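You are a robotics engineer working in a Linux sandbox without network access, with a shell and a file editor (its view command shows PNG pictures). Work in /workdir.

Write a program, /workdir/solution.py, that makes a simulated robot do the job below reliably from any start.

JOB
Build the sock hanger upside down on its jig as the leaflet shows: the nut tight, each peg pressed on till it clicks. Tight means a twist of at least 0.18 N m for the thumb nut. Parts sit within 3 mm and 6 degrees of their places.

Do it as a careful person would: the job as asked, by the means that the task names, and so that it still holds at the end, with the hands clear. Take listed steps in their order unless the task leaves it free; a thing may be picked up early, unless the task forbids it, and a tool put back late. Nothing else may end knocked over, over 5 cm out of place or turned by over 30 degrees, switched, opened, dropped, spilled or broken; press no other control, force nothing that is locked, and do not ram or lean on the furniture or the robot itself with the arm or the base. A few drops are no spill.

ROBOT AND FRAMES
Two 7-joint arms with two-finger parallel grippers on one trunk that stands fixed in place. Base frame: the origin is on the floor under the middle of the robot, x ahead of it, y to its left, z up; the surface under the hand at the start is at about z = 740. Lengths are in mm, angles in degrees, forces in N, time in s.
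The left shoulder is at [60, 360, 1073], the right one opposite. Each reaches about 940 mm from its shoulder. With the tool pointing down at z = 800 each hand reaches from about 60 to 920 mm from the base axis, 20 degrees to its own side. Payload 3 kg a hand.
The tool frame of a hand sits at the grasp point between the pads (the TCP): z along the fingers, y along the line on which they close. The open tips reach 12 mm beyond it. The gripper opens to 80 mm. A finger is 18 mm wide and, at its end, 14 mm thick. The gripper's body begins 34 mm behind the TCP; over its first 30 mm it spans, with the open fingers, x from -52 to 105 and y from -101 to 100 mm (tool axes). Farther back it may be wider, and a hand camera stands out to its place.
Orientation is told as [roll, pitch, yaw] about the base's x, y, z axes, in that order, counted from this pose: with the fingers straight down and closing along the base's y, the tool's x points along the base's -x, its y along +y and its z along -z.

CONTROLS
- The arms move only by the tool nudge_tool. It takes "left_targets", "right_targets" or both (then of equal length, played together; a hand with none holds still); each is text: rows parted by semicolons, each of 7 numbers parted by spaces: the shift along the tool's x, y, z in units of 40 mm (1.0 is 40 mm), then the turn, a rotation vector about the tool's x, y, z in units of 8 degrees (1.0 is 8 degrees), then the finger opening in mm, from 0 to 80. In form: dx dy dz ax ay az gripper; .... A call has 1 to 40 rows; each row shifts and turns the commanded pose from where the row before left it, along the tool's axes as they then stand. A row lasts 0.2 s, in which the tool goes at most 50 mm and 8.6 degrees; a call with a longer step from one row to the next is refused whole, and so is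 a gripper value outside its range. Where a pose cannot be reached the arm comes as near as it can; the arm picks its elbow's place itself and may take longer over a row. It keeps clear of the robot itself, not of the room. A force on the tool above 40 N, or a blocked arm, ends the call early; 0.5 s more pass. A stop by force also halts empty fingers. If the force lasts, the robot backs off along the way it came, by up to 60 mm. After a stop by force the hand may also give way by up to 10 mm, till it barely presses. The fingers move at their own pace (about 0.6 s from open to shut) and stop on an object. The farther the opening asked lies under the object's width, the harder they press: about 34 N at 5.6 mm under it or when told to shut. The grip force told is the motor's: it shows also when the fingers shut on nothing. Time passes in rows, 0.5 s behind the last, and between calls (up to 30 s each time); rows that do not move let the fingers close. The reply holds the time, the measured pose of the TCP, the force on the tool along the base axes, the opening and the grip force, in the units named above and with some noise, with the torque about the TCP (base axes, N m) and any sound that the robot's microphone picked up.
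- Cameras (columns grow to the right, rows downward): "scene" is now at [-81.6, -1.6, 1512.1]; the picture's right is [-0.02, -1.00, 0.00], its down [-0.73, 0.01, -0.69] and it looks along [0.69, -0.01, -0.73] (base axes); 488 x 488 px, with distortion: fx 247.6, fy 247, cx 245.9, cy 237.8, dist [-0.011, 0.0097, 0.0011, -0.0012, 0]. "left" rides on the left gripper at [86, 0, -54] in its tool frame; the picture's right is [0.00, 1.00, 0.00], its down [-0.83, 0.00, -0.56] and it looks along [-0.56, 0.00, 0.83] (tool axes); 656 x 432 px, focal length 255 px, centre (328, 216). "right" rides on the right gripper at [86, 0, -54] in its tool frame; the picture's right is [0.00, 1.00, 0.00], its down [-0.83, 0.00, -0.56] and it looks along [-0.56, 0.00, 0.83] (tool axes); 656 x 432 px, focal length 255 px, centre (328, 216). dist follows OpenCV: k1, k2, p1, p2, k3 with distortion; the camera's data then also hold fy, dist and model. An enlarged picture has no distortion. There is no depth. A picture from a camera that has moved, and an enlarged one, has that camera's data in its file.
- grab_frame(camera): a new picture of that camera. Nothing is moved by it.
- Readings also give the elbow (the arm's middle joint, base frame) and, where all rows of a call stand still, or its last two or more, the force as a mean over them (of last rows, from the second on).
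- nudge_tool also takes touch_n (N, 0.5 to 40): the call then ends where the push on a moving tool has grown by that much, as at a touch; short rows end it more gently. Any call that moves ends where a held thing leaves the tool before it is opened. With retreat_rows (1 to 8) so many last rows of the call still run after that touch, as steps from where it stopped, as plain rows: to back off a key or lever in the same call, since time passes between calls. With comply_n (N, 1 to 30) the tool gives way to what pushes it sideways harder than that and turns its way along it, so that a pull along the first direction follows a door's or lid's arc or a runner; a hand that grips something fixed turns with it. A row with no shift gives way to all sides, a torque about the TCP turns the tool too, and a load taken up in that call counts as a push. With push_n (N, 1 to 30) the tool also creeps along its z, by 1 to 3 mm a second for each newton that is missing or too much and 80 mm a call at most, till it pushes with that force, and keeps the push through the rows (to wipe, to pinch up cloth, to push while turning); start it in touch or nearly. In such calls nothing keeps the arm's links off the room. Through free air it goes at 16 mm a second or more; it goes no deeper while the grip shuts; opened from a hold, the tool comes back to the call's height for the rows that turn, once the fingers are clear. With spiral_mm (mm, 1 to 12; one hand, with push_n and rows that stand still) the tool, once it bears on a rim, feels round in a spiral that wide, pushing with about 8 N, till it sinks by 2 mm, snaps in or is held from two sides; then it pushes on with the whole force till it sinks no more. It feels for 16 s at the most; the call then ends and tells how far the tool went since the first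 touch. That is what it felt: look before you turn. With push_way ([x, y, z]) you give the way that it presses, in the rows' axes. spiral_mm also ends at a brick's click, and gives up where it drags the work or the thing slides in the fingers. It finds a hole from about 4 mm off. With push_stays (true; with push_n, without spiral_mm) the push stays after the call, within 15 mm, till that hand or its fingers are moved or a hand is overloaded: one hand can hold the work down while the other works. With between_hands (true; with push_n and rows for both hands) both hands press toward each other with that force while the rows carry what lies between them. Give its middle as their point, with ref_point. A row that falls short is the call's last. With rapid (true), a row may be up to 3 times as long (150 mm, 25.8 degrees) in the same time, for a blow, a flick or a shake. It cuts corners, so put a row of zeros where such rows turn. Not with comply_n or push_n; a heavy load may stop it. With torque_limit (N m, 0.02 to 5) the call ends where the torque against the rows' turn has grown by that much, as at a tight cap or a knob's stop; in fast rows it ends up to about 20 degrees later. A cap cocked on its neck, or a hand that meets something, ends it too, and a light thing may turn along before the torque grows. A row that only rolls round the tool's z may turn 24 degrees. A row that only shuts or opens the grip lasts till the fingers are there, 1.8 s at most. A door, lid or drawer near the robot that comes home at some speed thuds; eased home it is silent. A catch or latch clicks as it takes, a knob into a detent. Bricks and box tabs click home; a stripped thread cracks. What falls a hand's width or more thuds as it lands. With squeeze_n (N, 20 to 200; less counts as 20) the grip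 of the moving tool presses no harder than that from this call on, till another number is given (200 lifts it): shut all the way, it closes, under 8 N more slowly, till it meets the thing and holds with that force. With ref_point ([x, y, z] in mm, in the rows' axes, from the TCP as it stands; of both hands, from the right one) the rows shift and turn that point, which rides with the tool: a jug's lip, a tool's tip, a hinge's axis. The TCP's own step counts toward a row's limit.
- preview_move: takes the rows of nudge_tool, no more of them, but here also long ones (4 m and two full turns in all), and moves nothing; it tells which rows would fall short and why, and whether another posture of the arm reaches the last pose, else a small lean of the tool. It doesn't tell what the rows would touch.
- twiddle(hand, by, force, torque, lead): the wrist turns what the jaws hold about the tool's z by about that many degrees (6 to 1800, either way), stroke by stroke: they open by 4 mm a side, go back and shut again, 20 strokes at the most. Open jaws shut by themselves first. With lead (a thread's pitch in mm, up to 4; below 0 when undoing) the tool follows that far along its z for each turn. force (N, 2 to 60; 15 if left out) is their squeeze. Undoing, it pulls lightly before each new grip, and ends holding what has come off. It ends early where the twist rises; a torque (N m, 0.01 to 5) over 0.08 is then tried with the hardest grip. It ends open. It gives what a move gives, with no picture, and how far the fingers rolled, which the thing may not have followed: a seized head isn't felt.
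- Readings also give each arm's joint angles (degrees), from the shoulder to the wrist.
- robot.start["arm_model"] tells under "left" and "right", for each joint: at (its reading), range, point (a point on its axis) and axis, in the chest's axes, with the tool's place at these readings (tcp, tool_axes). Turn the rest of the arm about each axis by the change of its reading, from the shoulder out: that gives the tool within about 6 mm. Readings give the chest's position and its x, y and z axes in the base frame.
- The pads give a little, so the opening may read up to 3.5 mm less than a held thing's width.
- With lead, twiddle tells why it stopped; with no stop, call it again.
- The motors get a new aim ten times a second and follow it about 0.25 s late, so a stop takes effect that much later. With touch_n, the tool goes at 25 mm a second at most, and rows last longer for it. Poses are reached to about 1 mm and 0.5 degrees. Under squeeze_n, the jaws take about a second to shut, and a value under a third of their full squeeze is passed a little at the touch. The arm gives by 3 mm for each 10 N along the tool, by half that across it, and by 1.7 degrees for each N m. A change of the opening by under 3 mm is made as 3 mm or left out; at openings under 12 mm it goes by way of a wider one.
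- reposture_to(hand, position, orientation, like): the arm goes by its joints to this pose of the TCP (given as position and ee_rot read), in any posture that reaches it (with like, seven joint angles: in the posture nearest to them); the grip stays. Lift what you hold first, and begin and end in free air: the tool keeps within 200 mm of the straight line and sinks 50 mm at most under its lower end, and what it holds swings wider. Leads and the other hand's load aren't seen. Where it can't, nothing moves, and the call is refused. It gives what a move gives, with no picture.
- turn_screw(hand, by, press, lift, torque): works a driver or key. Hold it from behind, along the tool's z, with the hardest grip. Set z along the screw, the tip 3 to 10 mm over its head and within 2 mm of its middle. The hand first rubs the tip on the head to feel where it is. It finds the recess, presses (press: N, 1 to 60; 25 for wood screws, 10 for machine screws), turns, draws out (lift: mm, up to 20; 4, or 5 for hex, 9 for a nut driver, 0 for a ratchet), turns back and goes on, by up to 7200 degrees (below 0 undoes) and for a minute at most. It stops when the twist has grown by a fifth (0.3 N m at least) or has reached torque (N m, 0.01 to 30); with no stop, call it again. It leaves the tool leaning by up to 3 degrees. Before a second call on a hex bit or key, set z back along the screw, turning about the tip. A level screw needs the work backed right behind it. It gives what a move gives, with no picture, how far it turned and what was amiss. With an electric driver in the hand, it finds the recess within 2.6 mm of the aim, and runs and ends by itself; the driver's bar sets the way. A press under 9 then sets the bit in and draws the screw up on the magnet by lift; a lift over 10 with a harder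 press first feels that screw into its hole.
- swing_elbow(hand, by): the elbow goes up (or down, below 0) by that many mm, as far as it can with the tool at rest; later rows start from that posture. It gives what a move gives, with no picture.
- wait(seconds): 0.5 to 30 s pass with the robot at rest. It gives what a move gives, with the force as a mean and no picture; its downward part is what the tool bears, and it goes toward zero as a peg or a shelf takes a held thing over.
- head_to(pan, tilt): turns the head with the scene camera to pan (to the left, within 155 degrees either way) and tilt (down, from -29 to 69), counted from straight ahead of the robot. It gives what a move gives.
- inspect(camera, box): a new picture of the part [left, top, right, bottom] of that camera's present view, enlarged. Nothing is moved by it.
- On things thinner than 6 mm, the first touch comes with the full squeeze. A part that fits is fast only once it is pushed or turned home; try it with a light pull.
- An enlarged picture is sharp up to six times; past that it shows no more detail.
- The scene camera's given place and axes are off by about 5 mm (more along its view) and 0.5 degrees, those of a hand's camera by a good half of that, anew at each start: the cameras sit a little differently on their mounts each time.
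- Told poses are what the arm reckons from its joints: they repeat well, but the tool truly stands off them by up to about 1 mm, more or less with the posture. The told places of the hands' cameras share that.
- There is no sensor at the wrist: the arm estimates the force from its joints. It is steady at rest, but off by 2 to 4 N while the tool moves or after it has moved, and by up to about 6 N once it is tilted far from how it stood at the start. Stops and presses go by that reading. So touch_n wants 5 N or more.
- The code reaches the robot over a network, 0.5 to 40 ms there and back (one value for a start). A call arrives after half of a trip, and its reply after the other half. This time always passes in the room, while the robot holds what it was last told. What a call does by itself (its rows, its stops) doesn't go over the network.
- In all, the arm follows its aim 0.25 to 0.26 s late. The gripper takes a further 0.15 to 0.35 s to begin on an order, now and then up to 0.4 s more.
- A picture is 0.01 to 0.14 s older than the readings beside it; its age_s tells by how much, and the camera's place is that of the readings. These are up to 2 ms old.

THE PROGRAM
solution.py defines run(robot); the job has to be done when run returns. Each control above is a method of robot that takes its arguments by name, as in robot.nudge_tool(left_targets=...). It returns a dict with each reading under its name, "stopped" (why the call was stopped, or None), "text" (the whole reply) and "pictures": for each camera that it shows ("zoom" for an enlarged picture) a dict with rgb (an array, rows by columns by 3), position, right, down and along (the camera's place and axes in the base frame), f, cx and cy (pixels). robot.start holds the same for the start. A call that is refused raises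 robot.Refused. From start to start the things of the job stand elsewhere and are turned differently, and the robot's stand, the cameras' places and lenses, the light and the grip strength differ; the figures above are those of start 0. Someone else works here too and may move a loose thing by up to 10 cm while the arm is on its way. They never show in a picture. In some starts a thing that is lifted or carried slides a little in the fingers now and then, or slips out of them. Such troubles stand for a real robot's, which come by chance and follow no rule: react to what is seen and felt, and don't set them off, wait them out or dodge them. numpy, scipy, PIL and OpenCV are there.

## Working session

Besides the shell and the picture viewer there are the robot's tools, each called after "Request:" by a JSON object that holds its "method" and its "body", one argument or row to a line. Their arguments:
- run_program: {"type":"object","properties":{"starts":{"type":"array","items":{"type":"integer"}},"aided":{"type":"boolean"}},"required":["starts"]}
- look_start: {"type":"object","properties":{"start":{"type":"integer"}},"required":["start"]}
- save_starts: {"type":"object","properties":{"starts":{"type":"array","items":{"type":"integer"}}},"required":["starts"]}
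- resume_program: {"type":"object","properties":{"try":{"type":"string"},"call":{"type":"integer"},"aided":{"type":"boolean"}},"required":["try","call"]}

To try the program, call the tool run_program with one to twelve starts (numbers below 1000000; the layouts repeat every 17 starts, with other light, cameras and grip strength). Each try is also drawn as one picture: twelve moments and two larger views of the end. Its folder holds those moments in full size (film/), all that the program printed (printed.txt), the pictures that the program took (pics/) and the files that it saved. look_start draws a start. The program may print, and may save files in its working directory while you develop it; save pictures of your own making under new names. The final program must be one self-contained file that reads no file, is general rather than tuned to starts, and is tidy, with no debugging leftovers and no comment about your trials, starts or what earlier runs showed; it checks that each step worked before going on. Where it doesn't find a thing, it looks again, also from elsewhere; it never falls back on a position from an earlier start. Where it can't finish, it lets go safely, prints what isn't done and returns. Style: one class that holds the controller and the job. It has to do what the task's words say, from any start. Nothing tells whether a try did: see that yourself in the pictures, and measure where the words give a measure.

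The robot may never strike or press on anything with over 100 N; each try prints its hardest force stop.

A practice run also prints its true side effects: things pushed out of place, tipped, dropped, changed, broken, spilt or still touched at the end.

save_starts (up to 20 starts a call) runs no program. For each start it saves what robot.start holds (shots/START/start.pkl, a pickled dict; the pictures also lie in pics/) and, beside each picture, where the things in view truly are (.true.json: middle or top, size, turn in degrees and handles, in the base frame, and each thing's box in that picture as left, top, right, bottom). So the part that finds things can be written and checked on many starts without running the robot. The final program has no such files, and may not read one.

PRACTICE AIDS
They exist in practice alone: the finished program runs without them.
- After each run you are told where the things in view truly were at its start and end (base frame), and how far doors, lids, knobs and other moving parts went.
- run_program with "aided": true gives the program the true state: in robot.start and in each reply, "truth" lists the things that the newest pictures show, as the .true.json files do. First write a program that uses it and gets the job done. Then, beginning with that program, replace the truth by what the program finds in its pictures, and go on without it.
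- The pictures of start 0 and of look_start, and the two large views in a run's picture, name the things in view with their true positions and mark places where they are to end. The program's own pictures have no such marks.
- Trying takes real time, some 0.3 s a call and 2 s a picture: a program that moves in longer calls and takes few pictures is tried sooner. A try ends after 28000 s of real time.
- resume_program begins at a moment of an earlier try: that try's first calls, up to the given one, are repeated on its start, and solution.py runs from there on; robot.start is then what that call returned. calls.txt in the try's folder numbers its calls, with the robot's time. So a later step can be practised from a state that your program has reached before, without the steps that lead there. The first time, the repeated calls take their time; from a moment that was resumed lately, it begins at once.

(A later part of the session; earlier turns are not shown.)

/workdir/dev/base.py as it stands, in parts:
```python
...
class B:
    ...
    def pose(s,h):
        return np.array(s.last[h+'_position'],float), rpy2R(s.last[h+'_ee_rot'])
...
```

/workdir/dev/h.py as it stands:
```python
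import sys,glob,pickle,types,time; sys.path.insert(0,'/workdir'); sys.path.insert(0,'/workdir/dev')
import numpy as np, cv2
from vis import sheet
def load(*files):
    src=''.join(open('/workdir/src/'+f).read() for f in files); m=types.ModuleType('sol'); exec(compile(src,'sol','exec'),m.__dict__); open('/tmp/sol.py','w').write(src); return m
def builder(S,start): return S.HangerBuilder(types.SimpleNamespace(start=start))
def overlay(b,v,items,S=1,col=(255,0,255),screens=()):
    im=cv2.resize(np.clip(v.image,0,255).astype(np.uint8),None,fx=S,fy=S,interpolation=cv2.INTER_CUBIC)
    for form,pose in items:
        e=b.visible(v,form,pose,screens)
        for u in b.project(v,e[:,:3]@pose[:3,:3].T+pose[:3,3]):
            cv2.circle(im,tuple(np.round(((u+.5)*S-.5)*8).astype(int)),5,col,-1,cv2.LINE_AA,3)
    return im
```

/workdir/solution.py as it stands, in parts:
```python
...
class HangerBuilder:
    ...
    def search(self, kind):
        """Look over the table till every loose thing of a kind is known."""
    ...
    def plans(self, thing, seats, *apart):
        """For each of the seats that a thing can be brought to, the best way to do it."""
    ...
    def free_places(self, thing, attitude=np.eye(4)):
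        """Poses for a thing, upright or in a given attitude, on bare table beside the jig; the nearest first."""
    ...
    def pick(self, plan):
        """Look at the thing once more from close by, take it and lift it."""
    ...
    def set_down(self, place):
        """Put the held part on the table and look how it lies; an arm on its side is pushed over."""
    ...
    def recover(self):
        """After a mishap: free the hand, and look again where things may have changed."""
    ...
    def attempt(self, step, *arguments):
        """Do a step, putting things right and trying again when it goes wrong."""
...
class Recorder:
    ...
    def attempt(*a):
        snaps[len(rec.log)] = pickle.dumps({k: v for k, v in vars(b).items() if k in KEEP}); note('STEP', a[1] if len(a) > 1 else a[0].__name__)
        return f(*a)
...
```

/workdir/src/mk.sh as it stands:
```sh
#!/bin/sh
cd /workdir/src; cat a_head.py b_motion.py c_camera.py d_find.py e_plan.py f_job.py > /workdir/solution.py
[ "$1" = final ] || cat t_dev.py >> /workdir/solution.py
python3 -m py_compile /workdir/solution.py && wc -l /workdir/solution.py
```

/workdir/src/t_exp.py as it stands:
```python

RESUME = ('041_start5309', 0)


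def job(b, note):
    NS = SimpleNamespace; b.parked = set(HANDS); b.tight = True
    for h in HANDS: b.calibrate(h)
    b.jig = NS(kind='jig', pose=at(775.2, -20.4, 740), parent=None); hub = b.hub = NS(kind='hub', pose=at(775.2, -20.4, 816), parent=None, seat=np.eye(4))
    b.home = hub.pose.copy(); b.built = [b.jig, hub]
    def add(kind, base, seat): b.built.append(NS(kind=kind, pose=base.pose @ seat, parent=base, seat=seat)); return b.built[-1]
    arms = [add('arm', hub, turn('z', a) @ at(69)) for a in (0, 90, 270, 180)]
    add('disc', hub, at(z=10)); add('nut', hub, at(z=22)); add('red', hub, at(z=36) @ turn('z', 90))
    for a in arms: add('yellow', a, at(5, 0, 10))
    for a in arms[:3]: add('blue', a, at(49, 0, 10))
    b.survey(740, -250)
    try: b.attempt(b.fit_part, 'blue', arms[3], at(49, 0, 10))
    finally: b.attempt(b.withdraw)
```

```bash
cd /workdir/runs; cut -c1-190 045_start5309/trace.txt | sed 's/ q \[.*//' | head -120
```

```text
[2] cal left [-0.0, -0.1, -0.2][-0.0, -0.0, -0.0] 0.94
[4] cal right [-0.0, -0.0, -0.1][0.0, 0.0, -0.0] 0.98
[5]   move r 1057.2 [693.4, -257.6, 954.4] [-0.2, -0.1, -0.6]   F [0.2, -1.7, 2.2] w 79.9 
[6]   move r 1058.4 [693.6, -257.8, 954.5] [-0.0, -0.3, -0.5]   F [-0.2, -1.8, 0.6] w 79.9 
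[8] survey 740 -250 ['board 789 -321 739 y86 s0 q0.98', 'blue 854 -273 750 y-91 s95 q0.86']
[8] STEP blue
[8] PLAN blue right cost 4.3 [854.0, -273.0, 750.0] -> [684.0, -299.0, 750.0] grasp [-10.0, -0.0, 28.0] lean 12 open 68.4
[9]   move r 1066.9 [855.7, -244.8, 944.3] [0.7, 0.0, 0.0]   F [-1.6, -0.9, 2.4] w 68.1 
[10]   move r 1068.8 [854.6, -244.5, 802.3] [-0.4, 0.3, 0.3]   F [-2.2, -0.2, 1.2] w 68.1 
[12]   move r 1070.1 [855.1, -244.3, 773.4] [0.9, 0.2, 0.4]   F [-2.3, -0.7, 1.9] w 68.1 
[13]   move r 1072.0 [853.9, -244.5, 756.7] [-0.3, 0.0, -0.3] 6  F [-1.6, -0.2, 1.4] w 68.1 
[14]   move r 1073.7 [853.9, -244.3, 756.8]    F [-0.4, -1.0, 1.6] w 57.4 
[15]   move r 1075.0 [854.0, -244.4, 773.3] [0.1, -0.1, 0.5]   F [-1.2, -0.3, 0.4] w 57.4 
[15]  picked [-0.0, 0.6, 0.3][-0.6, -0.0, -0.1] 0.81
[16] !! move the blue peg slipped out of the fingers
[17]   move r 1077.8 [853.1, -243.1, 948.1]    F [-2.2, -0.5, 1.1] w 42.9 
[18]   move r 1084.0 [806.3, -249.9, 955.5] [-0.3, -0.0, 0.5]   F [0.6, -1.4, 0.9] w 79.9 
[19]   move r 1085.1 [806.5, -250.0, 954.8] [-0.1, -0.1, -0.2]   F [-0.3, -2.6, 1.3] w 79.9 
[21] survey 853 -243 ['board 788 -321 739 y86 s0 q0.97', 'blue 892 -300 746 y-33 s90 q0.87']
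[21] PLAN blue right cost 3.1 [893.0, -300.0, 746.0] -> [685.0, -330.0, 740.0] grasp [0.0, 11.0, 50.0] lean 25 open 22.200000001106567
[22]   move r 1093.2 [865.7, -342.6, 944.3] [0.5, -0.3, -0.3]   F [-1.8, -0.3, 2.4] w 21.8 
[23]   move r 1095.2 [866.2, -342.3, 802.2] [1.0, -0.0, -0.1]   F [-1.6, -1.0, 1.7] w 21.8 
[25]   move r 1096.5 [864.3, -341.6, 772.9] [-0.8, 0.4, -0.4]   F [-0.5, -2.5, 2.4] w 21.8 
[26]   move r 1098.4 [865.4, -342.7, 758.0] [0.3, -0.7, 0.7] 6  F [-0.9, -0.3, 2.7] w 21.8 
[27]   move r 1099.5 [865.6, -342.6, 757.6]    F [-1.4, 0.2, 1.5] w 11.5 
[28]   move r 1100.9 [866.0, -342.5, 773.7] [0.4, 0.1, 0.1]   F [-0.7, -1.0, -0.3] w 11.5 
[28]  picked [-0.4, 0.0, -0.2][0.0, 0.2, -0.0] 0.95
[29]   move r 1102.2 [866.5, -342.9, 949.8] [0.5, -0.4, 0.8]   F [0.1, -0.8, 1.4] w 11.5 
[30]   move r 1108.3 [685.0, -341.7, 980.9] [0.0, -0.2, -0.7]   F [-0.8, -0.3, -0.4] w 10.7 
[31]   move r 1110.4 [685.1, -341.0, 819.9] [0.1, 0.5, -0.3]   F [-2.9, -1.1, 0.7] w 10.7 
[32]  hold [0.3, -0.9, -2.1][-1.7, 0.0, 0.0] 0.95
[33]   move r 1111.5 [685.6, -340.5, 813.3] [0.3, 0.3, 0.6]   F [-2.5, -0.2, 1.5] w 10.7 
[34]   move r 1113.0 [685.2, -340.7, 801.1] [-0.1, 0.1, -0.6]   F [-1.3, -0.3, 1.4] w 10.7 
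[35]   move r 1114.7 [685.4, -340.7, 793.8] [0.2, 0.0, 2.6] 6 STOP F [-2.9, -1.2, 2.5] w 10.7 
[36]   move r 1115.6 [685.3, -341.0, 793.8] [0.1, -0.3, 2.6] 9  F [-2.8, -0.9, 7.2] w 10.7 
[36]  lower 1.1
[37]   move r 1116.3 [685.4, -340.9, 793.8] [0.1, 0.1, 0.0]   F [-1.8, -1.9, 0.8] w 10.7 
[38]   move r 1117.3 [685.4, -340.9, 793.8]    F [-1.8, -2.0, 0.6] w 21.8 
[39]   move r 1118.4 [685.2, -340.9, 803.4] [-0.2, 0.0, -0.4]   F [-2.2, -2.0, -0.7] w 21.8 
[40]   move r 1119.5 [684.7, -341.1, 853.5] [-0.5, -0.2, 0.1]   F [-2.4, -2.4, -1.5] w 21.8 
[41]   move r 1120.7 [684.7, -342.2, 955.9] [0.0, -1.1, -0.5]   F [-1.2, -0.8, 0.5] w 21.8 
[43]   move r 1133.0 [638.0, -332.1, 955.4] [-0.3, 0.5, 0.4]   F [0.3, -1.3, 0.6] w 79.9 
[44]   move r 1134.1 [638.1, -332.2, 955.2] [-0.2, 0.4, 0.2]   F [-0.4, -1.7, -0.2] w 79.9 
[46] survey 685 -330 ['board 789 -321 739 y86 s0 q0.83', 'blue 686 -330 740 y0 s0 q0.98']
[46] SETDOWN [685.2, -330.4, 740.0][0.0, 0.0, 180.0]
[46] PLAN blue right cost 1.2 [686.0, -331.0, 740.0] -> [657.0, -20.0, 826.0] grasp [0.0, 0.0, 52.0] lean 0 open 22.8
[47]   move r 1137.9 [686.2, -331.0, 942.8] [0.1, -0.5, -0.6]   F [-3.0, 0.4, 0.8] w 22.9 
[48]   move r 1139.7 [685.8, -330.3, 838.1] [-0.3, 0.2, 1.1]   F [-2.0, 0.9, 2.4] w 22.9 
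[50]   move r 1141.1 [685.7, -330.5, 807.5] [0.0, -0.0, -0.5]   F [-2.0, -0.3, 3.2] w 22.9 
[51]   move r 1143.1 [685.9, -330.4, 792.9] [0.2, 0.1, 0.9] 6  F [-1.7, -0.6, 3.0] w 22.9 
[52]   move r 1144.2 [685.9, -330.5, 792.6]    F [-1.6, -0.2, 2.8] w 11.8 
[53]   move r 1145.5 [686.5, -330.2, 809.2] [0.6, 0.3, 0.6]   F [-1.9, -0.6, -0.4] w 11.8 
[53]  picked [-0.4, 0.1, 0.0][-0.0, -0.0, -0.0] 0.97
[54]   move r 1147.1 [686.0, -330.2, 983.6] [-0.5, 0.0, -0.4]   F [-1.6, 0.4, 0.2] w 11.8 
[55]   move r 1153.9 [706.2, 15.3, 983.4] [-0.8, 0.7, -0.6]   F [-1.2, -0.1, 0.7] w 11.8 
[56]   move r 1155.0 [706.9, 14.2, 961.2] [-0.1, -0.4, -0.4]   F [-0.7, -0.6, 0.8] w 11.8 
[57]  hold [0.4, 0.0, 0.6][0.0, -0.3, -0.0] 0.97
[58]  measure [0.5, -1.4, 0.0][-0.0, -0.0, -1.0] 0.94
[58]  locate arm [705.7, -19.0, 816.0][0.0, -0.0, 179.0]
[59]   move r 1157.4 [656.8, -18.2, 900.6] [0.2, -0.2, 0.6]   F [-0.8, -0.2, 2.1] w 11.8 
[60]   move r 1158.9 [656.6, -18.0, 888.9] [-0.0, 0.0, -0.1]   F [-1.3, -0.2, 1.9] w 11.8 
[61]   move r 1160.3 [656.7, -18.1, 884.5] [0.1, -0.1, 8.0] 6 STOP F [-1.0, 1.0, 2.1] w 11.8 
[61]  lower 6.5
[62]   move r 1162.1 [656.1, -17.8, 884.1] [0.4, 0.9, 6.6] 30  F [-1.5, 0.5, 12.4] w 11.8 
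[63]   move r 1163.0 [656.2, -17.8, 883.7] [0.9, 1.1, 8.7] 30  F [-2.6, 0.5, 15.3] w 11.8 
[64]   move r 1163.9 [655.8, -17.8, 882.8] [0.9, 1.3, 10.3] 30  F [-1.1, -1.4, 19.0] w 11.8 
[65]   move r 1164.9 [655.9, -17.7, 882.3] [1.3, 1.6, 12.3] 30  F [-2.2, -1.1, 21.4] w 11.8 
[66]   move r 1165.8 [655.9, -17.7, 881.5] [1.7, 1.8, 14.0] 30  F [-1.8, -1.4, 23.9] w 11.8 
[67]   move r 1166.7 [656.1, -17.9, 878.1] [2.3, 1.8, 13.1] 30  F [-0.3, 1.2, 21.0] w 11.8 snap
[68]   move r 1168.3 [656.2, -17.6, 878.3] [-0.4, 0.4, 0.2]   F [-1.5, -1.0, 2.5] w 11.8 
[68]  press True [-0.4, 0.4, 0.3]
[69]   move r 1169.0 [656.2, -17.6, 878.3] [0.0, 0.0, 0.0]   F [-1.7, -0.9, 2.0] w 11.8 
[70]   move r 1170.1 [656.4, -17.6, 878.5]    F [-2.0, -1.3, 2.4] w 21.8 
[71]   move r 1171.2 [656.5, -17.6, 888.5] [0.1, 0.0, 0.0]   F [-1.6, 0.6, 0.0] w 21.8 
[72]   move r 1172.6 [655.6, -16.9, 961.6] [-0.9, 0.7, -0.5]   F [-1.6, -1.2, 1.9] w 21.8 
[73]   move r 1174.3 [706.9, 14.5, 961.7] [-0.1, -0.1, 0.1]   F [-2.6, -0.5, 2.0] w 21.8 
[74]  measure [0.7, -0.2, 0.0][-0.0, -0.0, -0.4] 0.94
[74]  locate arm [705.0, -18.8, 816.0][0.0, -0.0, 178.6]
[75]  measure [0.0, 0.2, -1.1][-0.1, -0.4, 0.6] 0.99
[75] STEP withdraw
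[76]   move r 1178.9 [430.3, -429.6, 1050.7] [0.3, 0.4, 0.7]   F [0.1, -0.2, 1.3] w 79.9 
[77]   move r 1180.0 [430.3, -430.1, 1049.5] [0.3, -0.1, -0.5]   F [-1.2, -0.2, 2.1] w 79.9 
```

```bash
cd /workdir/src; cp t_exp.py t_exp0.py; python3 - <<'EOF'
s=open('t_exp.py').read()
i=s.index("    try: b.attempt(b.fit_part")
s=s[:i]+'''    lg = b.lying_grasps; b.lying_grasps = lambda t: [w for w in lg(t) if w[2] > 40]
    for i in range(5):
        try:
            t, = b.search('blue'); p = next(b.plans(t, b.free_places(t, t.pose)[i * 3:]))
            b.pick(p); b.set_down(p.goal); print('ok', t.pose[:3, 3].round())
        except RuntimeError as e:
            print(e); b.recover()
'''
open('t_exp.py','w').write(s)
EOF
./mk.sh; cat t_exp.py >> ../solution.py
```

```text
1481 /workdir/solution.py
```

Request:
{"method": "resume_program", "body": {
  "try": "041_start5309",
  "call": 596,
  "aided": true
}}

```text
start 5309: the program ran to its end; ended at 1251 s after 126 calls; force stops 0; side effects: none; picture: runs/046_start5309/film.png
truly, at the start (base frame, mm): hanger arm middle [645.0, 235.0, 749.0], turned -108.0 degrees; hanger arm middle [713.0, 285.0, 749.0], turned -92.0 degrees; hanger arm middle [764.0, 236.0, 749.0], turned -96.0 degrees; hanger arm middle [816.0, 168.0, 749.0], turned -89.0 degrees; clamp disc middle [886.0, 267.0, 746.0], turned -96.0 degrees; yellow hanger peg middle [770.0, -261.0, 779.0], turned -93.0 degrees; blue hanger peg middle [811.0, -324.0, 779.0], turned -93.0 degrees; yellow hanger peg middle [765.0, -351.0, 779.0], turned -93.0 degrees; blue hanger peg middle [814.0, -264.0, 779.0], turned -93.0 degrees; yellow hanger peg middle [807.0, -383.0, 779.0], turned -93.0 degrees; blue hanger peg middle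 [768.0, -291.0, 779.0], turned -93.0 degrees; yellow hanger peg middle [812.0, -294.0, 779.0], turned -93.0 degrees; blue hanger peg middle [763.0, -381.0, 779.0], turned -93.0 degrees; thumb nut middle [912.0, 130.0, 746.0], turned -112.0 degrees; red hanger peg middle [767.0, -321.0, 779.0], turned -93.0 degrees; peg board middle [789.0, -322.0, 749.0], turned -93.0 degrees
truly, at the end (base frame, mm): hanger arm middle [775.0, -88.0, 825.0], turned -90.0 degrees; hanger arm middle [774.0, 50.0, 825.0], turned 91.0 degrees; hanger arm middle [844.0, -20.0, 825.0], turned 0.0 degrees; hanger arm middle [706.0, -19.0, 825.0], turned 179.0 degrees; clamp disc middle [775.0, -20.0, 832.0], turned -127.0 degrees; yellow hanger peg middle [774.0, 55.0, 855.0], turned 91.0 degrees; blue hanger peg middle [893.0, -20.0, 855.0], turned -179.0 degrees; yellow hanger peg middle [849.0, -20.0, 855.0], turned -179.0 degrees; blue hanger peg middle [776.0, -138.0, 855.0], turned -90.0 degrees; yellow hanger peg middle [775.0, -94.0, 855.0], turned -90.0 degrees; blue hanger peg middle [773.0, 99.0, 855.0], turned -89.0 degrees; yellow hanger peg middle [701.0, -19.0, 855.0], turned 179.0 degrees; blue hanger peg middle [685.0, -271.0, 747.0], turned 177.0 degrees; thumb nut middle [775.0, -20.0, 844.0], turned -167.0 degrees; red hanger peg middle [775.0, -20.0, 881.0], turned -89.0 degrees; peg board middle [789.0, -321.0, 749.0], turned -94.0 degrees
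ok [ 854. -273.  750.]
ok [ 684. -299.  750.]
ok [ 706. -250.  750.]
ok [ 704. -292.  750.]
ok [ 713. -333.  750.]
```

```bash
cd /workdir/src; ./mk.sh final; awk 'length>120{print FILENAME": "FNR}' ../solution.py; grep -n -i -E "truth|pickle|open\(|RESUME|debug|start [0-9]|trial|TODO" ../solution.py; python3 -m pyflakes ../solution.py 2>&1 | head; tail -5 ../solution.py; cp ../solution.py ../dev/sol_final2.py; cd ../dev; export OMP_NUM_THREADS=1; (python3 t_plan.py 0 1 2 3 4 5 6 7 8 > /tmp/p1.txt &  python3 t_plan.py 9 10 11 12 13 14 15 16 > /tmp/p2.txt; wait); cut -c1-60 /tmp/p1.txt /tmp/p2.txt; grep -c -E "no way|RELAY|DRAG|RAKE" /tmp/p1.txt /tmp/p2.txt
```

```text
1388 /workdir/solution.py
486:            def misses(trial):
487:                return np.concatenate([((self.project(seen, carry(pivot @ offset(trial), points)) - goal) * way).sum(1)
python3.13: No module named pyflakes
        print('Not done: ' + ', '.join(undone) if undone else 'The hanger is built.')


def run(robot):
    HangerBuilder(robot).work()
0 9s aR38/-22:6 aL0/-22:3 aL20/-22:9 aL10/-22:7 dL20/19:4 nL
1 9s aR12/0:6 aL0/-22:6 aL20/-22:8 aL38/-22:4 RELAY aL0/-22:
2 9s aR12/16:8 aL0/-22:3 aL20/-22:8 aL0/-22:2 dL10/18:4 nL46
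3 19s aR12/-22:3 aL0/-22:3 aL20/-22:8 aL0/-22:2 dL20/19:4 DR
4 9s aR0/-22:2 aL0/-22:3 aL20/-22:8 aL0/-22:5 dL46/19:6 nL27
5 21s aR12/16:7 aL0/-22:3 aL20/-22:8 aL0/-22:3 dL20/19:4 RAK
6 8s aR12/-12:5 aL0/-22:3 aL20/-22:8 aL0/-22:3 dL10/18:4 nL2
7 36s aR33/-22:5 aL0/-22:4 aL20/-22:10 aL27/-22:3 RELAY aL0/
8 11s aR12/-22:4 aL0/-22:3 aL20/-22:9 aL0/-22:2 dL10/18:4 nL
9 37s aR12/-22:3 aL0/-22:3 aL20/-22:8 aL0/-22:2 dL38/20:5 DR
10 9s aR12/-22:3 aL0/-22:3 aL20/-22:9 aL0/-22:2 dL27/19:5 nL
11 10s aR38/-22:5 aL0/-22:3 aL20/-22:8 aL0/-22:2 dL20/19:4 n
12 10s aR12/-12:5 aL0/-22:4 aL20/-22:9 aL0/-22:2 dL10/18:4 n
13 20s aR12/16:7 aL0/-22:2 aL20/-22:9 aL0/-22:3 dL10/18:4 DR
14 8s aR12/-22:3 aL0/-22:3 aL20/-22:8 aL0/-22:2 dL20/19:4 nL
15 10s aR0/-22:2 aL0/-22:3 aL20/-22:8 aL0/-22:2 dL20/19:4 nL
16 10s aR0/-22:2 aL0/-22:3 aL20/-22:8 aL0/-22:2 dL42/20:6 nL
/tmp/p1.txt:4
/tmp/p2.txt:2
```

Request:
{"method": "run_program", "body": {
  "starts": [51018,59543,68061,76582,85100,93604,102124,119148,136156,153177,170200,187204],
  "aided": false
}}

```text
start 51018: the program ran to its end; ended at 1075 s after 610 calls; force stops 0; side effects: none; picture: runs/047_start51018/film.png
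truly, at the start (base frame, mm): hanger arm middle [622.0, 240.0, 749.0], turned -107.0 degrees; hanger arm middle [711.0, 266.0, 749.0], turned -88.0 degrees; hanger arm middle [754.0, 263.0, 749.0], turned -83.0 degrees; hanger arm middle [830.0, 133.0, 749.0], turned -74.0 degrees; clamp disc middle [882.0, 269.0, 746.0], turned -79.0 degrees; yellow hanger peg middle [670.0, -248.0, 779.0], turned -118.0 degrees; blue hanger peg middle [681.0, -322.0, 779.0], turned -118.0 degrees; yellow hanger peg middle [628.0, -328.0, 779.0], turned -118.0 degrees; blue hanger peg middle [709.0, -268.0, 779.0], turned -118.0 degrees; yellow hanger peg middle [653.0, -375.0, 779.0], turned -118.0 degrees; blue hanger peg middle [656.0, -275.0, 779.0], turned -118.0 degrees; yellow hanger peg middle [695.0, -295.0, 779.0], turned -118.0 degrees; blue hanger peg middle [614.0, -354.0, 779.0], turned -118.0 degrees; thumb nut middle [903.0, 158.0, 746.0], turned -105.0 degrees; red hanger peg middle [642.0, -301.0, 779.0], turned -118.0 degrees; hanger hub middle [775.0, -20.0, 806.0], turned -90.0 degrees
truly, at the end (base frame, mm): hanger arm middle [775.0, -90.0, 825.0], turned -89.0 degrees; hanger arm middle [843.0, -21.0, 825.0], turned 1.0 degrees; hanger arm middle [774.0, 48.0, 825.0], turned 90.0 degrees; hanger arm middle [706.0, -20.0, 825.0], turned 179.0 degrees; clamp disc middle [774.0, -21.0, 832.0], turned -106.0 degrees; yellow hanger peg middle [775.0, -95.0, 855.0], turned -89.0 degrees; blue hanger peg middle [776.0, -139.0, 855.0], turned 91.0 degrees; yellow hanger peg middle [848.0, -21.0, 855.0], turned 1.0 degrees; blue hanger peg middle [774.0, 97.0, 855.0], turned 89.0 degrees; yellow hanger peg middle [701.0, -20.0, 855.0], turned 179.0 degrees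; blue hanger peg middle [657.0, -19.0, 855.0], turned 179.0 degrees; yellow hanger peg middle [774.0, 53.0, 855.0], turned 91.0 degrees; thumb nut middle [775.0, -21.0, 844.0], turned -151.0 degrees; red hanger peg middle [775.0, -21.0, 881.0], turned -89.0 degrees; peg board middle [661.0, -312.0, 749.0], turned -117.0 degrees
Trouble: the blue peg slipped out of the fingers
The hanger is built.

start 59543: the program ran to its end; ended at 966 s after 532 calls; force stops 0; side effects: none; picture: runs/047_start59543/film.png
truly, at the start (base frame, mm): hanger arm middle [600.0, 192.0, 749.0], turned -97.0 degrees; hanger arm middle [662.0, 140.0, 749.0], turned -81.0 degrees; hanger arm middle [736.0, 207.0, 749.0], turned -100.0 degrees; hanger arm middle [794.0, 291.0, 749.0], turned -103.0 degrees; clamp disc middle [927.0, 295.0, 746.0], turned -119.0 degrees; yellow hanger peg middle [674.0, -240.0, 779.0], turned -118.0 degrees; blue hanger peg middle [684.0, -313.0, 779.0], turned -118.0 degrees; yellow hanger peg middle [631.0, -319.0, 779.0], turned -118.0 degrees; blue hanger peg middle [712.0, -260.0, 779.0], turned -118.0 degrees; yellow hanger peg middle [656.0, -366.0, 779.0], turned -118.0 degrees; blue hanger peg middle [659.0, -266.0, 779.0], turned -118.0 degrees; yellow hanger peg middle [698.0, -287.0, 779.0], turned -118.0 degrees; blue hanger peg middle [617.0, -346.0, 779.0], turned -118.0 degrees; thumb nut middle [833.0, 92.0, 746.0], turned -60.0 degrees; red hanger peg middle [645.0, -293.0, 779.0], turned -118.0 degrees; peg board middle [665.0, -303.0, 749.0], turned -118.0 degrees
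truly, at the end (base frame, mm): hanger arm middle [844.0, -21.0, 825.0], turned 0.0 degrees; hanger arm middle [775.0, -90.0, 825.0], turned -90.0 degrees; hanger arm middle [705.0, -21.0, 825.0], turned -180.0 degrees; hanger arm middle [775.0, 48.0, 825.0], turned 90.0 degrees; clamp disc middle [774.0, -21.0, 832.0], turned -142.0 degrees; yellow hanger peg middle [775.0, 53.0, 855.0], turned 89.0 degrees; blue hanger peg middle [656.0, -21.0, 855.0], turned 180.0 degrees; yellow hanger peg middle [849.0, -21.0, 855.0], turned 0.0 degrees; blue hanger peg middle [775.0, 97.0, 855.0], turned 90.0 degrees; yellow hanger peg middle [700.0, -21.0, 855.0], turned 180.0 degrees; blue hanger peg middle [775.0, -140.0, 855.0], turned -89.0 degrees; yellow hanger peg middle [775.0, -96.0, 855.0], turned -90.0 degrees; thumb nut middle [775.0, -21.0, 844.0], turned -108.0 degrees; red hanger peg middle [775.0, -22.0, 882.0], turned -90.0 degrees; peg board middle [665.0, -303.0, 749.0], turned -118.0 degrees
The hanger is built.

start 68061: the program ran to its end; ended at 985 s after 539 calls; force stops 0; side effects: none; picture: runs/047_start68061/film.png
truly, at the start (base frame, mm): hanger arm middle [638.0, 189.0, 749.0], turned -108.0 degrees; hanger arm middle [699.0, 267.0, 749.0], turned -83.0 degrees; hanger arm middle [741.0, 249.0, 749.0], turned -93.0 degrees; hanger arm middle [807.0, 248.0, 749.0], turned -107.0 degrees; clamp disc middle [910.0, 281.0, 746.0], turned -77.0 degrees; yellow hanger peg middle [789.0, -269.0, 779.0], turned -89.0 degrees; blue hanger peg middle [834.0, -328.0, 779.0], turned -89.0 degrees; yellow hanger peg middle [791.0, -359.0, 779.0], turned -89.0 degrees; blue hanger peg middle [833.0, -268.0, 779.0],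 turned -89.0 degrees; yellow hanger peg middle [836.0, -388.0, 779.0], turned -89.0 degrees; blue hanger peg middle [789.0, -299.0, 779.0], turned -89.0 degrees; yellow hanger peg middle [833.0, -298.0, 779.0], turned -89.0 degrees; blue hanger peg middle [792.0, -389.0, 779.0], turned -89.0 degrees; thumb nut middle [811.0, 136.0, 746.0], turned -67.0 degrees; red hanger peg middle [790.0, -329.0, 779.0], turned -89.0 degrees; hanger hub middle [775.0, -20.0, 806.0], turned -90.0 degrees
truly, at the end (base frame, mm): hanger arm middle [774.0, -90.0, 825.0], turned -90.0 degrees; hanger arm middle [844.0, -20.0, 825.0], turned 1.0 degrees; hanger arm middle [706.0, -20.0, 825.0], turned 179.0 degrees; hanger arm middle [775.0, 49.0, 825.0], turned 90.0 degrees; clamp disc middle [775.0, -20.0, 832.0], turned -103.0 degrees; yellow hanger peg middle [775.0, 53.0, 855.0], turned 89.0 degrees; blue hanger peg middle [775.0, 97.0, 855.0], turned -91.0 degrees; yellow hanger peg middle [849.0, -20.0, 855.0], turned -178.0 degrees; blue hanger peg middle [774.0, -139.0, 855.0], turned -90.0 degrees; yellow hanger peg middle [701.0, -20.0, 855.0], turned 180.0 degrees; blue hanger peg middle [657.0, -19.0, 855.0], turned 180.0 degrees; yellow hanger peg middle [774.0, -95.0, 855.0], turned 91.0 degrees; thumb nut middle [775.0, -21.0, 844.0], turned -21.0 degrees; red hanger peg middle [775.0, -21.0, 881.0], turned -89.0 degrees
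Trouble: the arm is not where it was seen
The hanger is built.

start 76582: the program ran to its end; ended at 895 s after 508 calls; force stops 0; side effects: none; picture: runs/047_start76582/film.png
truly, at the start (base frame, mm): hanger arm middle [599.0, 230.0, 749.0], turned -89.0 degrees; hanger arm middle [703.0, 181.0, 749.0], turned -75.0 degrees; hanger arm middle [759.0, 256.0, 749.0], turned -89.0 degrees; hanger arm middle [823.0, 205.0, 749.0], turned -91.0 degrees; clamp disc middle [877.0, 279.0, 746.0], turned -87.0 degrees; yellow hanger peg middle [794.0, -284.0, 779.0], turned -67.0 degrees; blue hanger peg middle [858.0, -322.0, 779.0], turned -67.0 degrees; yellow hanger peg middle [829.0, -367.0, 779.0], turned -67.0 degrees; blue hanger peg middle [834.0, -266.0, 779.0], turned -67.0 degrees; yellow hanger peg middle [881.0, -377.0, 779.0], turned -67.0 degrees; blue hanger peg middle [806.0, -311.0, 779.0], turned -67.0 degrees; yellow hanger peg middle [846.0, -294.0, 779.0], turned -67.0 degrees; blue hanger peg middle [841.0, -394.0, 779.0], turned -67.0 degrees; thumb nut middle [901.0, 176.0, 746.0], turned -112.0 degrees; red hanger peg middle [817.0, -339.0, 779.0], turned -67.0 degrees; hanger hub middle [775.0, -20.0, 806.0], turned -90.0 degrees
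truly, at the end (base frame, mm): hanger arm middle [774.0, -90.0, 825.0], turned -91.0 degrees; hanger arm middle [705.0, -19.0, 825.0], turned 178.0 degrees; hanger arm middle [775.0, 48.0, 825.0], turned 90.0 degrees; hanger arm middle [843.0, -21.0, 825.0], turned 1.0 degrees; clamp disc middle [774.0, -21.0, 832.0], turned -120.0 degrees; yellow hanger peg middle [774.0, 53.0, 856.0], turned 90.0 degrees; blue hanger peg middle [773.0, -139.0, 855.0], turned -91.0 degrees; yellow hanger peg middle [848.0, -21.0, 855.0], turned 1.0 degrees; blue hanger peg middle [892.0, -20.0, 855.0], turned 1.0 degrees; yellow hanger peg middle [774.0, -95.0, 856.0], turned 90.0 degrees; blue hanger peg middle [774.0, 97.0, 855.0], turned 90.0 degrees; yellow hanger peg middle [700.0, -19.0, 855.0], turned -2.0 degrees; blue hanger peg middle [656.0, -18.0, 855.0], turned -2.0 degrees; thumb nut middle [775.0, -21.0, 844.0], turned -151.0 degrees; red hanger peg middle [775.0, -21.0, 881.0], turned 90.0 degrees
Trouble: the arm is not where it was seen
The hanger is built.

start 85100: the program ran to its end; ended at 1031 s after 598 calls; force stops 0; side effects: none; picture: runs/047_start85100/film.png
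truly, at the start (base frame, mm): hanger arm middle [606.0, 111.0, 749.0], turned -71.0 degrees; hanger arm middle [696.0, 246.0, 749.0], turned -85.0 degrees; hanger arm middle [743.0, 162.0, 749.0], turned -92.0 degrees; hanger arm middle [817.0, 218.0, 749.0], turned -105.0 degrees; clamp disc middle [891.0, 285.0, 746.0], turned -95.0 degrees; yellow hanger peg middle [654.0, -185.0, 779.0], turned -82.0 degrees; blue hanger peg middle [706.0, -238.0, 779.0], turned -82.0 degrees; yellow hanger peg middle [666.0, -274.0, 779.0], turned -82.0 degrees; blue hanger peg middle [698.0, -179.0, 779.0], turned -82.0 degrees; yellow hanger peg middle [714.0, -297.0, 779.0], turned -82.0 degrees; blue hanger peg middle [658.0, -214.0, 779.0], turned -82.0 degrees; yellow hanger peg middle [702.0, -208.0, 779.0], turned -82.0 degrees; blue hanger peg middle [670.0, -303.0, 779.0], turned -82.0 degrees; thumb nut middle [884.0, 136.0, 746.0], turned -67.0 degrees; red hanger peg middle [662.0, -244.0, 779.0], turned -82.0 degrees; peg board middle [684.0, -241.0, 749.0], turned -82.0 degrees
truly, at the end (base frame, mm): hanger arm middle [775.0, -89.0, 825.0], turned -90.0 degrees; hanger arm middle [844.0, -19.0, 825.0], turned 2.0 degrees; hanger arm middle [706.0, -19.0, 825.0], turned 179.0 degrees; hanger arm middle [774.0, 49.0, 825.0], turned 91.0 degrees; clamp disc middle [775.0, -19.0, 832.0], turned -114.0 degrees; yellow hanger peg middle [774.0, 54.0, 855.0], turned -88.0 degrees; blue hanger peg middle [774.0, 98.0, 855.0], turned -90.0 degrees; yellow hanger peg middle [849.0, -18.0, 855.0], turned -178.0 degrees; blue hanger peg middle [775.0, -138.0, 855.0], turned 91.0 degrees; yellow hanger peg middle [701.0, -19.0, 855.0], turned 0.0 degrees; blue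 hanger peg middle [657.0, -18.0, 855.0], turned 179.0 degrees; yellow hanger peg middle [775.0, -94.0, 855.0], turned -90.0 degrees; blue hanger peg middle [893.0, -17.0, 855.0], turned -179.0 degrees; thumb nut middle [775.0, -20.0, 844.0], turned -129.0 degrees; red hanger peg middle [775.0, -20.0, 882.0], turned -90.0 degrees; peg board middle [684.0, -241.0, 749.0], turned -82.0 degrees
Trouble: the arm is not where it was seen
Trouble: the yellow peg sits badly in the fingers
The hanger is built.

start 93604: the program ran to its end; ended at 1282 s after 688 calls; force stops 0; side effects: none; picture: runs/047_start93604/film.png
truly, at the start (base frame, mm): hanger arm middle [629.0, 241.0, 749.0], turned -95.0 degrees; hanger arm middle [688.0, 176.0, 749.0], turned -75.0 degrees; hanger arm middle [740.0, 248.0, 749.0], turned -85.0 degrees; hanger arm middle [828.0, 224.0, 749.0], turned -91.0 degrees; clamp disc middle [818.0, 332.0, 746.0], turned -99.0 degrees; yellow hanger peg middle [650.0, -230.0, 779.0], turned -65.0 degrees; blue hanger peg middle [716.0, -265.0, 779.0], turned -65.0 degrees; yellow hanger peg middle [689.0, -311.0, 779.0], turned -65.0 degrees; blue hanger peg middle [690.0, -211.0, 779.0], turned -65.0 degrees; yellow hanger peg middle [742.0, -319.0, 779.0], turned -65.0 degrees; blue hanger peg middle [663.0, -257.0, 779.0], turned -65.0 degrees; yellow hanger peg middle [703.0, -238.0, 779.0], turned -65.0 degrees; blue hanger peg middle [702.0, -338.0, 779.0], turned -65.0 degrees; thumb nut middle [841.0, 118.0, 746.0], turned -110.0 degrees; red hanger peg middle [676.0, -284.0, 779.0], turned -65.0 degrees; peg board middle [696.0, -274.0, 749.0], turned -65.0 degrees
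truly, at the end (base frame, mm): hanger arm middle [775.0, -90.0, 825.0], turned -90.0 degrees; hanger arm middle [844.0, -22.0, 825.0], turned -1.0 degrees; hanger arm middle [775.0, 48.0, 825.0], turned 90.0 degrees; hanger arm middle [706.0, -21.0, 825.0], turned -179.0 degrees; clamp disc middle [775.0, -20.0, 832.0], turned -127.0 degrees; yellow hanger peg middle [701.0, -21.0, 855.0], turned -179.0 degrees; blue hanger peg middle [775.0, 97.0, 855.0], turned -90.0 degrees; yellow hanger peg middle [775.0, 53.0, 855.0], turned -90.0 degrees; blue hanger peg middle [775.0, -139.0, 855.0], turned -90.0 degrees; yellow hanger peg middle [849.0, -22.0, 856.0], turned 179.0 degrees; blue hanger peg middle [657.0, -21.0, 855.0], turned 0.0 degrees; yellow hanger peg middle [774.0, -95.0, 855.0], turned -90.0 degrees; thumb nut middle [775.0, -21.0, 844.0], turned -170.0 degrees; red hanger peg middle [775.0, -20.0, 882.0], turned -90.0 degrees; peg board middle [696.0, -274.0, 749.0], turned -64.0 degrees
Trouble: the arm slipped out of the fingers
Trouble: the arm slipped out of the fingers
Trouble: the red peg sits badly in the fingers
The hanger is built.

start 102124: the program ran to its end; ended at 923 s after 528 calls; force stops 0; side effects: none; picture: runs/047_start102124/film.png
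truly, at the start (base frame, mm): hanger arm middle [645.0, 235.0, 749.0], turned -108.0 degrees; hanger arm middle [713.0, 285.0, 749.0], turned -92.0 degrees; hanger arm middle [764.0, 236.0, 749.0], turned -96.0 degrees; hanger arm middle [816.0, 168.0, 749.0], turned -89.0 degrees; clamp disc middle [886.0, 267.0, 746.0], turned -96.0 degrees; yellow hanger peg middle [770.0, -261.0, 779.0], turned -93.0 degrees; blue hanger peg middle [811.0, -324.0, 779.0], turned -93.0 degrees; yellow hanger peg middle [765.0, -351.0, 779.0], turned -93.0 degrees; blue hanger peg middle [814.0, -264.0, 779.0], turned -93.0 degrees; yellow hanger peg middle [807.0, -383.0, 779.0], turned -93.0 degrees; blue hanger peg middle [768.0, -291.0, 779.0], turned -93.0 degrees; yellow hanger peg middle [812.0, -294.0, 779.0], turned -93.0 degrees; blue hanger peg middle [763.0, -381.0, 779.0], turned -93.0 degrees; thumb nut middle [912.0, 130.0, 746.0], turned -112.0 degrees; red hanger peg middle [767.0, -321.0, 779.0], turned -93.0 degrees; hanger hub middle [775.0, -20.0, 806.0], turned -90.0 degrees
truly, at the end (base frame, mm): hanger arm middle [774.0, -90.0, 825.0], turned -90.0 degrees; hanger arm middle [774.0, 48.0, 825.0], turned 91.0 degrees; hanger arm middle [844.0, -21.0, 825.0], turned 0.0 degrees; hanger arm middle [705.0, -20.0, 825.0], turned 179.0 degrees; clamp disc middle [775.0, -22.0, 832.0], turned -142.0 degrees; yellow hanger peg middle [774.0, 53.0, 855.0], turned 92.0 degrees; blue hanger peg middle [773.0, 97.0, 855.0], turned -89.0 degrees; yellow hanger peg middle [849.0, -21.0, 855.0], turned -179.0 degrees; blue hanger peg middle [774.0, -139.0, 855.0], turned -89.0 degrees; yellow hanger peg middle [700.0, -20.0, 855.0], turned 179.0 degrees; blue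 hanger peg middle [656.0, -19.0, 855.0], turned 179.0 degrees; yellow hanger peg middle [774.0, -95.0, 855.0], turned -90.0 degrees; blue hanger peg middle [892.0, -21.0, 856.0], turned -179.0 degrees; thumb nut middle [775.0, -21.0, 844.0], turned -164.0 degrees; red hanger peg middle [775.0, -21.0, 882.0], turned -90.0 degrees
Trouble: the disc is not where it was seen
The hanger is built.

start 119148: the program ran to its end; ended at 939 s after 536 calls; force stops 1, the hardest at 40 N; side effects: none; picture: runs/047_start119148/film.png
truly, at the start (base frame, mm): hanger arm middle [626.0, 217.0, 749.0], turned -84.0 degrees; hanger arm middle [696.0, 267.0, 749.0], turned -79.0 degrees; hanger arm middle [745.0, 199.0, 749.0], turned -87.0 degrees; hanger arm middle [792.0, 246.0, 749.0], turned -79.0 degrees; clamp disc middle [860.0, 324.0, 746.0], turned -99.0 degrees; yellow hanger peg middle [718.0, -228.0, 779.0], turned -81.0 degrees; blue hanger peg middle [771.0, -280.0, 779.0], turned -81.0 degrees; yellow hanger peg middle [733.0, -317.0, 779.0], turned -81.0 degrees; blue hanger peg middle [761.0, -221.0, 779.0], turned -81.0 degrees; yellow hanger peg middle [781.0, -339.0, 779.0], turned -81.0 degrees; blue hanger peg middle [723.0, -257.0, 779.0], turned -81.0 degrees; yellow hanger peg middle [766.0, -250.0, 779.0], turned -81.0 degrees; blue hanger peg middle [738.0, -346.0, 779.0], turned -81.0 degrees; thumb nut middle [909.0, 208.0, 746.0], turned -86.0 degrees; red hanger peg middle [728.0, -287.0, 779.0], turned -81.0 degrees; hanger hub middle [775.0, -20.0, 806.0], turned -90.0 degrees
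truly, at the end (base frame, mm): hanger arm middle [775.0, -91.0, 825.0], turned -89.0 degrees; hanger arm middle [774.0, 47.0, 825.0], turned 90.0 degrees; hanger arm middle [844.0, -21.0, 825.0], turned 1.0 degrees; hanger arm middle [705.0, -22.0, 825.0], turned 180.0 degrees; clamp disc middle [774.0, -22.0, 832.0], turned -130.0 degrees; yellow hanger peg middle [775.0, -97.0, 855.0], turned -89.0 degrees; blue hanger peg middle [774.0, 96.0, 855.0], turned -88.0 degrees; yellow hanger peg middle [849.0, -21.0, 855.0], turned 2.0 degrees; blue hanger peg middle [776.0, -140.0, 855.0], turned -88.0 degrees; yellow hanger peg middle [774.0, 52.0, 855.0], turned 90.0 degrees; blue hanger peg middle [657.0, -22.0, 855.0], turned 0.0 degrees; yellow hanger peg middle [700.0, -22.0, 855.0], turned 0.0 degrees; blue hanger peg middle [893.0, -20.0, 855.0], turned -179.0 degrees; thumb nut middle [775.0, -22.0, 844.0], turned -117.0 degrees; red hanger peg middle [775.0, -22.0, 881.0], turned 91.0 degrees
Trouble: the arm is not where it was seen
Trouble: the yellow peg sits badly in the fingers
The hanger is built.

start 136156: the program ran to its end; ended at 919 s after 534 calls; force stops 0; side effects: none; picture: runs/047_start136156/film.png
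truly, at the start (base frame, mm): hanger arm middle [596.0, 201.0, 749.0], turned -88.0 degrees; hanger arm middle [690.0, 219.0, 749.0], turned -112.0 degrees; hanger arm middle [756.0, 215.0, 749.0], turned -91.0 degrees; hanger arm middle [818.0, 247.0, 749.0], turned -88.0 degrees; clamp disc middle [884.0, 309.0, 746.0], turned -68.0 degrees; yellow hanger peg middle [715.0, -245.0, 779.0], turned -58.0 degrees; blue hanger peg middle [784.0, -273.0, 779.0], turned -58.0 degrees; yellow hanger peg middle [763.0, -322.0, 779.0], turned -58.0 degrees; blue hanger peg middle [753.0, -222.0, 779.0], turned -58.0 degrees; yellow hanger peg middle [816.0, -324.0, 779.0], turned -58.0 degrees; blue hanger peg middle [731.0, -271.0, 779.0], turned -58.0 degrees; yellow hanger peg middle [769.0, -247.0, 779.0], turned -58.0 degrees; blue hanger peg middle [778.0, -347.0, 779.0], turned -58.0 degrees; thumb nut middle [902.0, 101.0, 746.0], turned -112.0 degrees; red hanger peg middle [747.0, -296.0, 779.0], turned -58.0 degrees; hanger hub middle [775.0, -20.0, 806.0], turned -90.0 degrees
truly, at the end (base frame, mm): hanger arm middle [775.0, -90.0, 825.0], turned -91.0 degrees; hanger arm middle [776.0, 48.0, 825.0], turned 90.0 degrees; hanger arm middle [844.0, -23.0, 825.0], turned -1.0 degrees; hanger arm middle [707.0, -21.0, 825.0], turned 180.0 degrees; clamp disc middle [776.0, -21.0, 832.0], turned -98.0 degrees; yellow hanger peg middle [774.0, -95.0, 855.0], turned -91.0 degrees; blue hanger peg middle [776.0, 97.0, 855.0], turned -90.0 degrees; yellow hanger peg middle [850.0, -23.0, 855.0], turned 0.0 degrees; blue hanger peg middle [774.0, -139.0, 855.0], turned -91.0 degrees; yellow hanger peg middle [776.0, 53.0, 855.0], turned 89.0 degrees; blue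 hanger peg middle [658.0, -21.0, 855.0], turned 0.0 degrees; yellow hanger peg middle [702.0, -21.0, 855.0], turned 0.0 degrees; blue hanger peg middle [893.0, -24.0, 856.0], turned 0.0 degrees; thumb nut middle [775.0, -21.0, 844.0], turned -180.0 degrees; red hanger peg middle [775.0, -21.0, 881.0], turned -90.0 degrees
Trouble: the yellow peg is not where it was seen
The hanger is built.

start 153177: the program ran to its end; ended at 1031 s after 567 calls; force stops 0; side effects: none; picture: runs/047_start153177/film.png
truly, at the start (base frame, mm): hanger arm middle [621.0, 212.0, 749.0], turned -60.0 degrees; hanger arm middle [699.0, 127.0, 749.0], turned -101.0 degrees; hanger arm middle [744.0, 179.0, 749.0], turned -91.0 degrees; hanger arm middle [815.0, 247.0, 749.0], turned -71.0 degrees; clamp disc middle [915.0, 260.0, 746.0], turned -64.0 degrees; yellow hanger peg middle [703.0, -276.0, 779.0], turned -99.0 degrees; blue hanger peg middle [736.0, -343.0, 779.0], turned -99.0 degrees; yellow hanger peg middle [688.0, -365.0, 779.0], turned -99.0 degrees; blue hanger peg middle [746.0, -284.0, 779.0], turned -99.0 degrees; yellow hanger peg middle [727.0, -402.0, 779.0], turned -99.0 degrees; blue hanger peg middle [698.0, -306.0, 779.0], turned -99.0 degrees; yellow hanger peg middle [741.0, -313.0, 779.0], turned -99.0 degrees; blue hanger peg middle [683.0, -395.0, 779.0], turned -99.0 degrees; thumb nut middle [848.0, 98.0, 746.0], turned -89.0 degrees; red hanger peg middle [693.0, -336.0, 779.0], turned -99.0 degrees; peg board middle [715.0, -339.0, 749.0], turned -99.0 degrees
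truly, at the end (base frame, mm): hanger arm middle [774.0, -90.0, 825.0], turned -90.0 degrees; hanger arm middle [706.0, -20.0, 825.0], turned -179.0 degrees; hanger arm middle [844.0, -22.0, 825.0], turned -1.0 degrees; hanger arm middle [774.0, 48.0, 825.0], turned 91.0 degrees; clamp disc middle [775.0, -20.0, 832.0], turned -95.0 degrees; yellow hanger peg middle [774.0, 53.0, 855.0], turned 90.0 degrees; blue hanger peg middle [773.0, 97.0, 855.0], turned -89.0 degrees; yellow hanger peg middle [849.0, -22.0, 855.0], turned 179.0 degrees; blue hanger peg middle [657.0, -21.0, 855.0], turned -179.0 degrees; yellow hanger peg middle [774.0, -95.0, 855.0], turned -87.0 degrees; blue hanger peg middle [775.0, -139.0, 855.0], turned -90.0 degrees; yellow hanger peg middle [701.0, -21.0, 855.0], turned -180.0 degrees; thumb nut middle [775.0, -20.0, 844.0], turned -139.0 degrees; red hanger peg middle [775.0, -20.0, 881.0], turned -90.0 degrees; peg board middle [714.0, -340.0, 749.0], turned -100.0 degrees
Trouble: the arm is not where it was seen
Trouble: the yellow peg slipped out of the fingers
The hanger is built.

start 170200: the program ran to its end; ended at 948 s after 534 calls; force stops 0; side effects: none; picture: runs/047_start170200/film.png
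truly, at the start (base frame, mm): hanger arm middle [645.0, 238.0, 749.0], turned -102.0 degrees; hanger arm middle [699.0, 213.0, 749.0], turned -96.0 degrees; hanger arm middle [753.0, 147.0, 749.0], turned -106.0 degrees; hanger arm middle [821.0, 160.0, 749.0], turned -94.0 degrees; clamp disc middle [837.0, 295.0, 746.0], turned -54.0 degrees; yellow hanger peg middle [702.0, -198.0, 779.0], turned -94.0 degrees; blue hanger peg middle [743.0, -261.0, 779.0], turned -94.0 degrees; yellow hanger peg middle [697.0, -288.0, 779.0], turned -94.0 degrees; blue hanger peg middle [746.0, -201.0, 779.0], turned -94.0 degrees; yellow hanger peg middle [739.0, -321.0, 779.0], turned -94.0 degrees; blue hanger peg middle [700.0, -228.0, 779.0], turned -94.0 degrees; yellow hanger peg middle [744.0, -231.0, 779.0], turned -94.0 degrees; blue hanger peg middle [695.0, -318.0, 779.0], turned -94.0 degrees; thumb nut middle [879.0, 76.0, 746.0], turned -101.0 degrees; red hanger peg middle [699.0, -258.0, 779.0], turned -94.0 degrees; hanger hub middle [775.0, -20.0, 806.0], turned -90.0 degrees
truly, at the end (base frame, mm): hanger arm middle [774.0, -90.0, 825.0], turned -90.0 degrees; hanger arm middle [775.0, 48.0, 825.0], turned 90.0 degrees; hanger arm middle [706.0, -21.0, 825.0], turned -179.0 degrees; hanger arm middle [843.0, -21.0, 825.0], turned 1.0 degrees; clamp disc middle [774.0, -20.0, 832.0], turned -81.0 degrees; yellow hanger peg middle [774.0, -95.0, 855.0], turned -90.0 degrees; blue hanger peg middle [774.0, 97.0, 855.0], turned -92.0 degrees; yellow hanger peg middle [848.0, -21.0, 855.0], turned -178.0 degrees; blue hanger peg middle [774.0, -139.0, 855.0], turned -90.0 degrees; yellow hanger peg middle [775.0, 53.0, 855.0], turned 89.0 degrees; blue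 hanger peg middle [657.0, -22.0, 855.0], turned -179.0 degrees; yellow hanger peg middle [701.0, -21.0, 855.0], turned -179.0 degrees; blue hanger peg middle [892.0, -20.0, 855.0], turned -179.0 degrees; thumb nut middle [775.0, -21.0, 844.0], turned -135.0 degrees; red hanger peg middle [775.0, -21.0, 881.0], turned -88.0 degrees
The hanger is built.

start 187204: the program ran to its end; ended at 942 s after 536 calls; force stops 0; side effects: none; picture: runs/047_start187204/film.png
truly, at the start (base frame, mm): hanger arm middle [607.0, 252.0, 749.0], turned -80.0 degrees; hanger arm middle [699.0, 127.0, 749.0], turned -76.0 degrees; hanger arm middle [746.0, 263.0, 749.0], turned -90.0 degrees; hanger arm middle [803.0, 126.0, 749.0], turned -82.0 degrees; clamp disc middle [881.0, 286.0, 746.0], turned -101.0 degrees; yellow hanger peg middle [765.0, -262.0, 779.0], turned -117.0 degrees; blue hanger peg middle [777.0, -335.0, 779.0], turned -117.0 degrees; yellow hanger peg middle [724.0, -342.0, 779.0], turned -117.0 degrees; blue hanger peg middle [805.0, -282.0, 779.0], turned -117.0 degrees; yellow hanger peg middle [750.0, -389.0, 779.0], turned -117.0 degrees; blue hanger peg middle [752.0, -288.0, 779.0], turned -117.0 degrees; yellow hanger peg middle [791.0, -308.0, 779.0], turned -117.0 degrees; blue hanger peg middle [711.0, -369.0, 779.0], turned -117.0 degrees; thumb nut middle [895.0, 129.0, 746.0], turned -77.0 degrees; red hanger peg middle [738.0, -315.0, 779.0], turned -117.0 degrees; hanger hub middle [775.0, -20.0, 806.0], turned -90.0 degrees
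truly, at the end (base frame, mm): hanger arm middle [774.0, -90.0, 825.0], turned -90.0 degrees; hanger arm middle [844.0, -21.0, 825.0], turned 0.0 degrees; hanger arm middle [775.0, 49.0, 825.0], turned 90.0 degrees; hanger arm middle [705.0, -20.0, 825.0], turned 179.0 degrees; clamp disc middle [775.0, -20.0, 832.0], turned -130.0 degrees; yellow hanger peg middle [775.0, 54.0, 855.0], turned 90.0 degrees; blue hanger peg middle [775.0, 98.0, 855.0], turned -90.0 degrees; yellow hanger peg middle [849.0, -21.0, 855.0], turned -1.0 degrees; blue hanger peg middle [775.0, -139.0, 855.0], turned -90.0 degrees; yellow hanger peg middle [700.0, -20.0, 855.0], turned 180.0 degrees; blue hanger peg middle [656.0, -19.0, 855.0], turned 179.0 degrees; yellow hanger peg middle [774.0, -95.0, 855.0], turned -90.0 degrees; blue hanger peg middle [893.0, -21.0, 855.0], turned 180.0 degrees; thumb nut middle [775.0, -20.0, 844.0], turned -104.0 degrees; red hanger peg middle [775.0, -20.0, 881.0], turned -89.0 degrees
Trouble: the arm cannot be brought to its seat as it is held
The hanger is built.
```

```bash
cd /workdir/runs; ls 047_start51018 047_start51018/film; python3 -c "
from PIL import Image; import glob
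for f in sorted(glob.glob('047_start51018/film/*'))[-3:]+['047_start51018/film.png']: print(f, Image.open(f).size)"; ls 047_start51018/pics | tail -6; tail -5 047_start51018/calls.txt | cut -c1-200
```

```text
047_start51018:
calls.txt
film
film.png
pics
printed.txt
solution.py

047_start51018/film:
00_0s.png
01_41s.png
02_69s.png
03_108s.png
04_138s.png
05_207s.png
06_266s.png
07_467s.png
08_594s.png
09_821s.png
10_960s.png
11_1075s.png
047_start51018/film/09_821s.png (640, 400)
047_start51018/film/10_960s.png (640, 400)
047_start51018/film/11_1075s.png (640, 400)
047_start51018/film.png (1280, 1000)
639_zoom.json
639_zoom.png
658_zoom.json
658_zoom.png
659_zoom.json
659_zoom.png
606 1069.4 s nudge_tool
607 1069.4 s inspect
608 1069.7 s inspect
609 1074.3 s nudge_tool
610 1075.4 s nudge_tool
```

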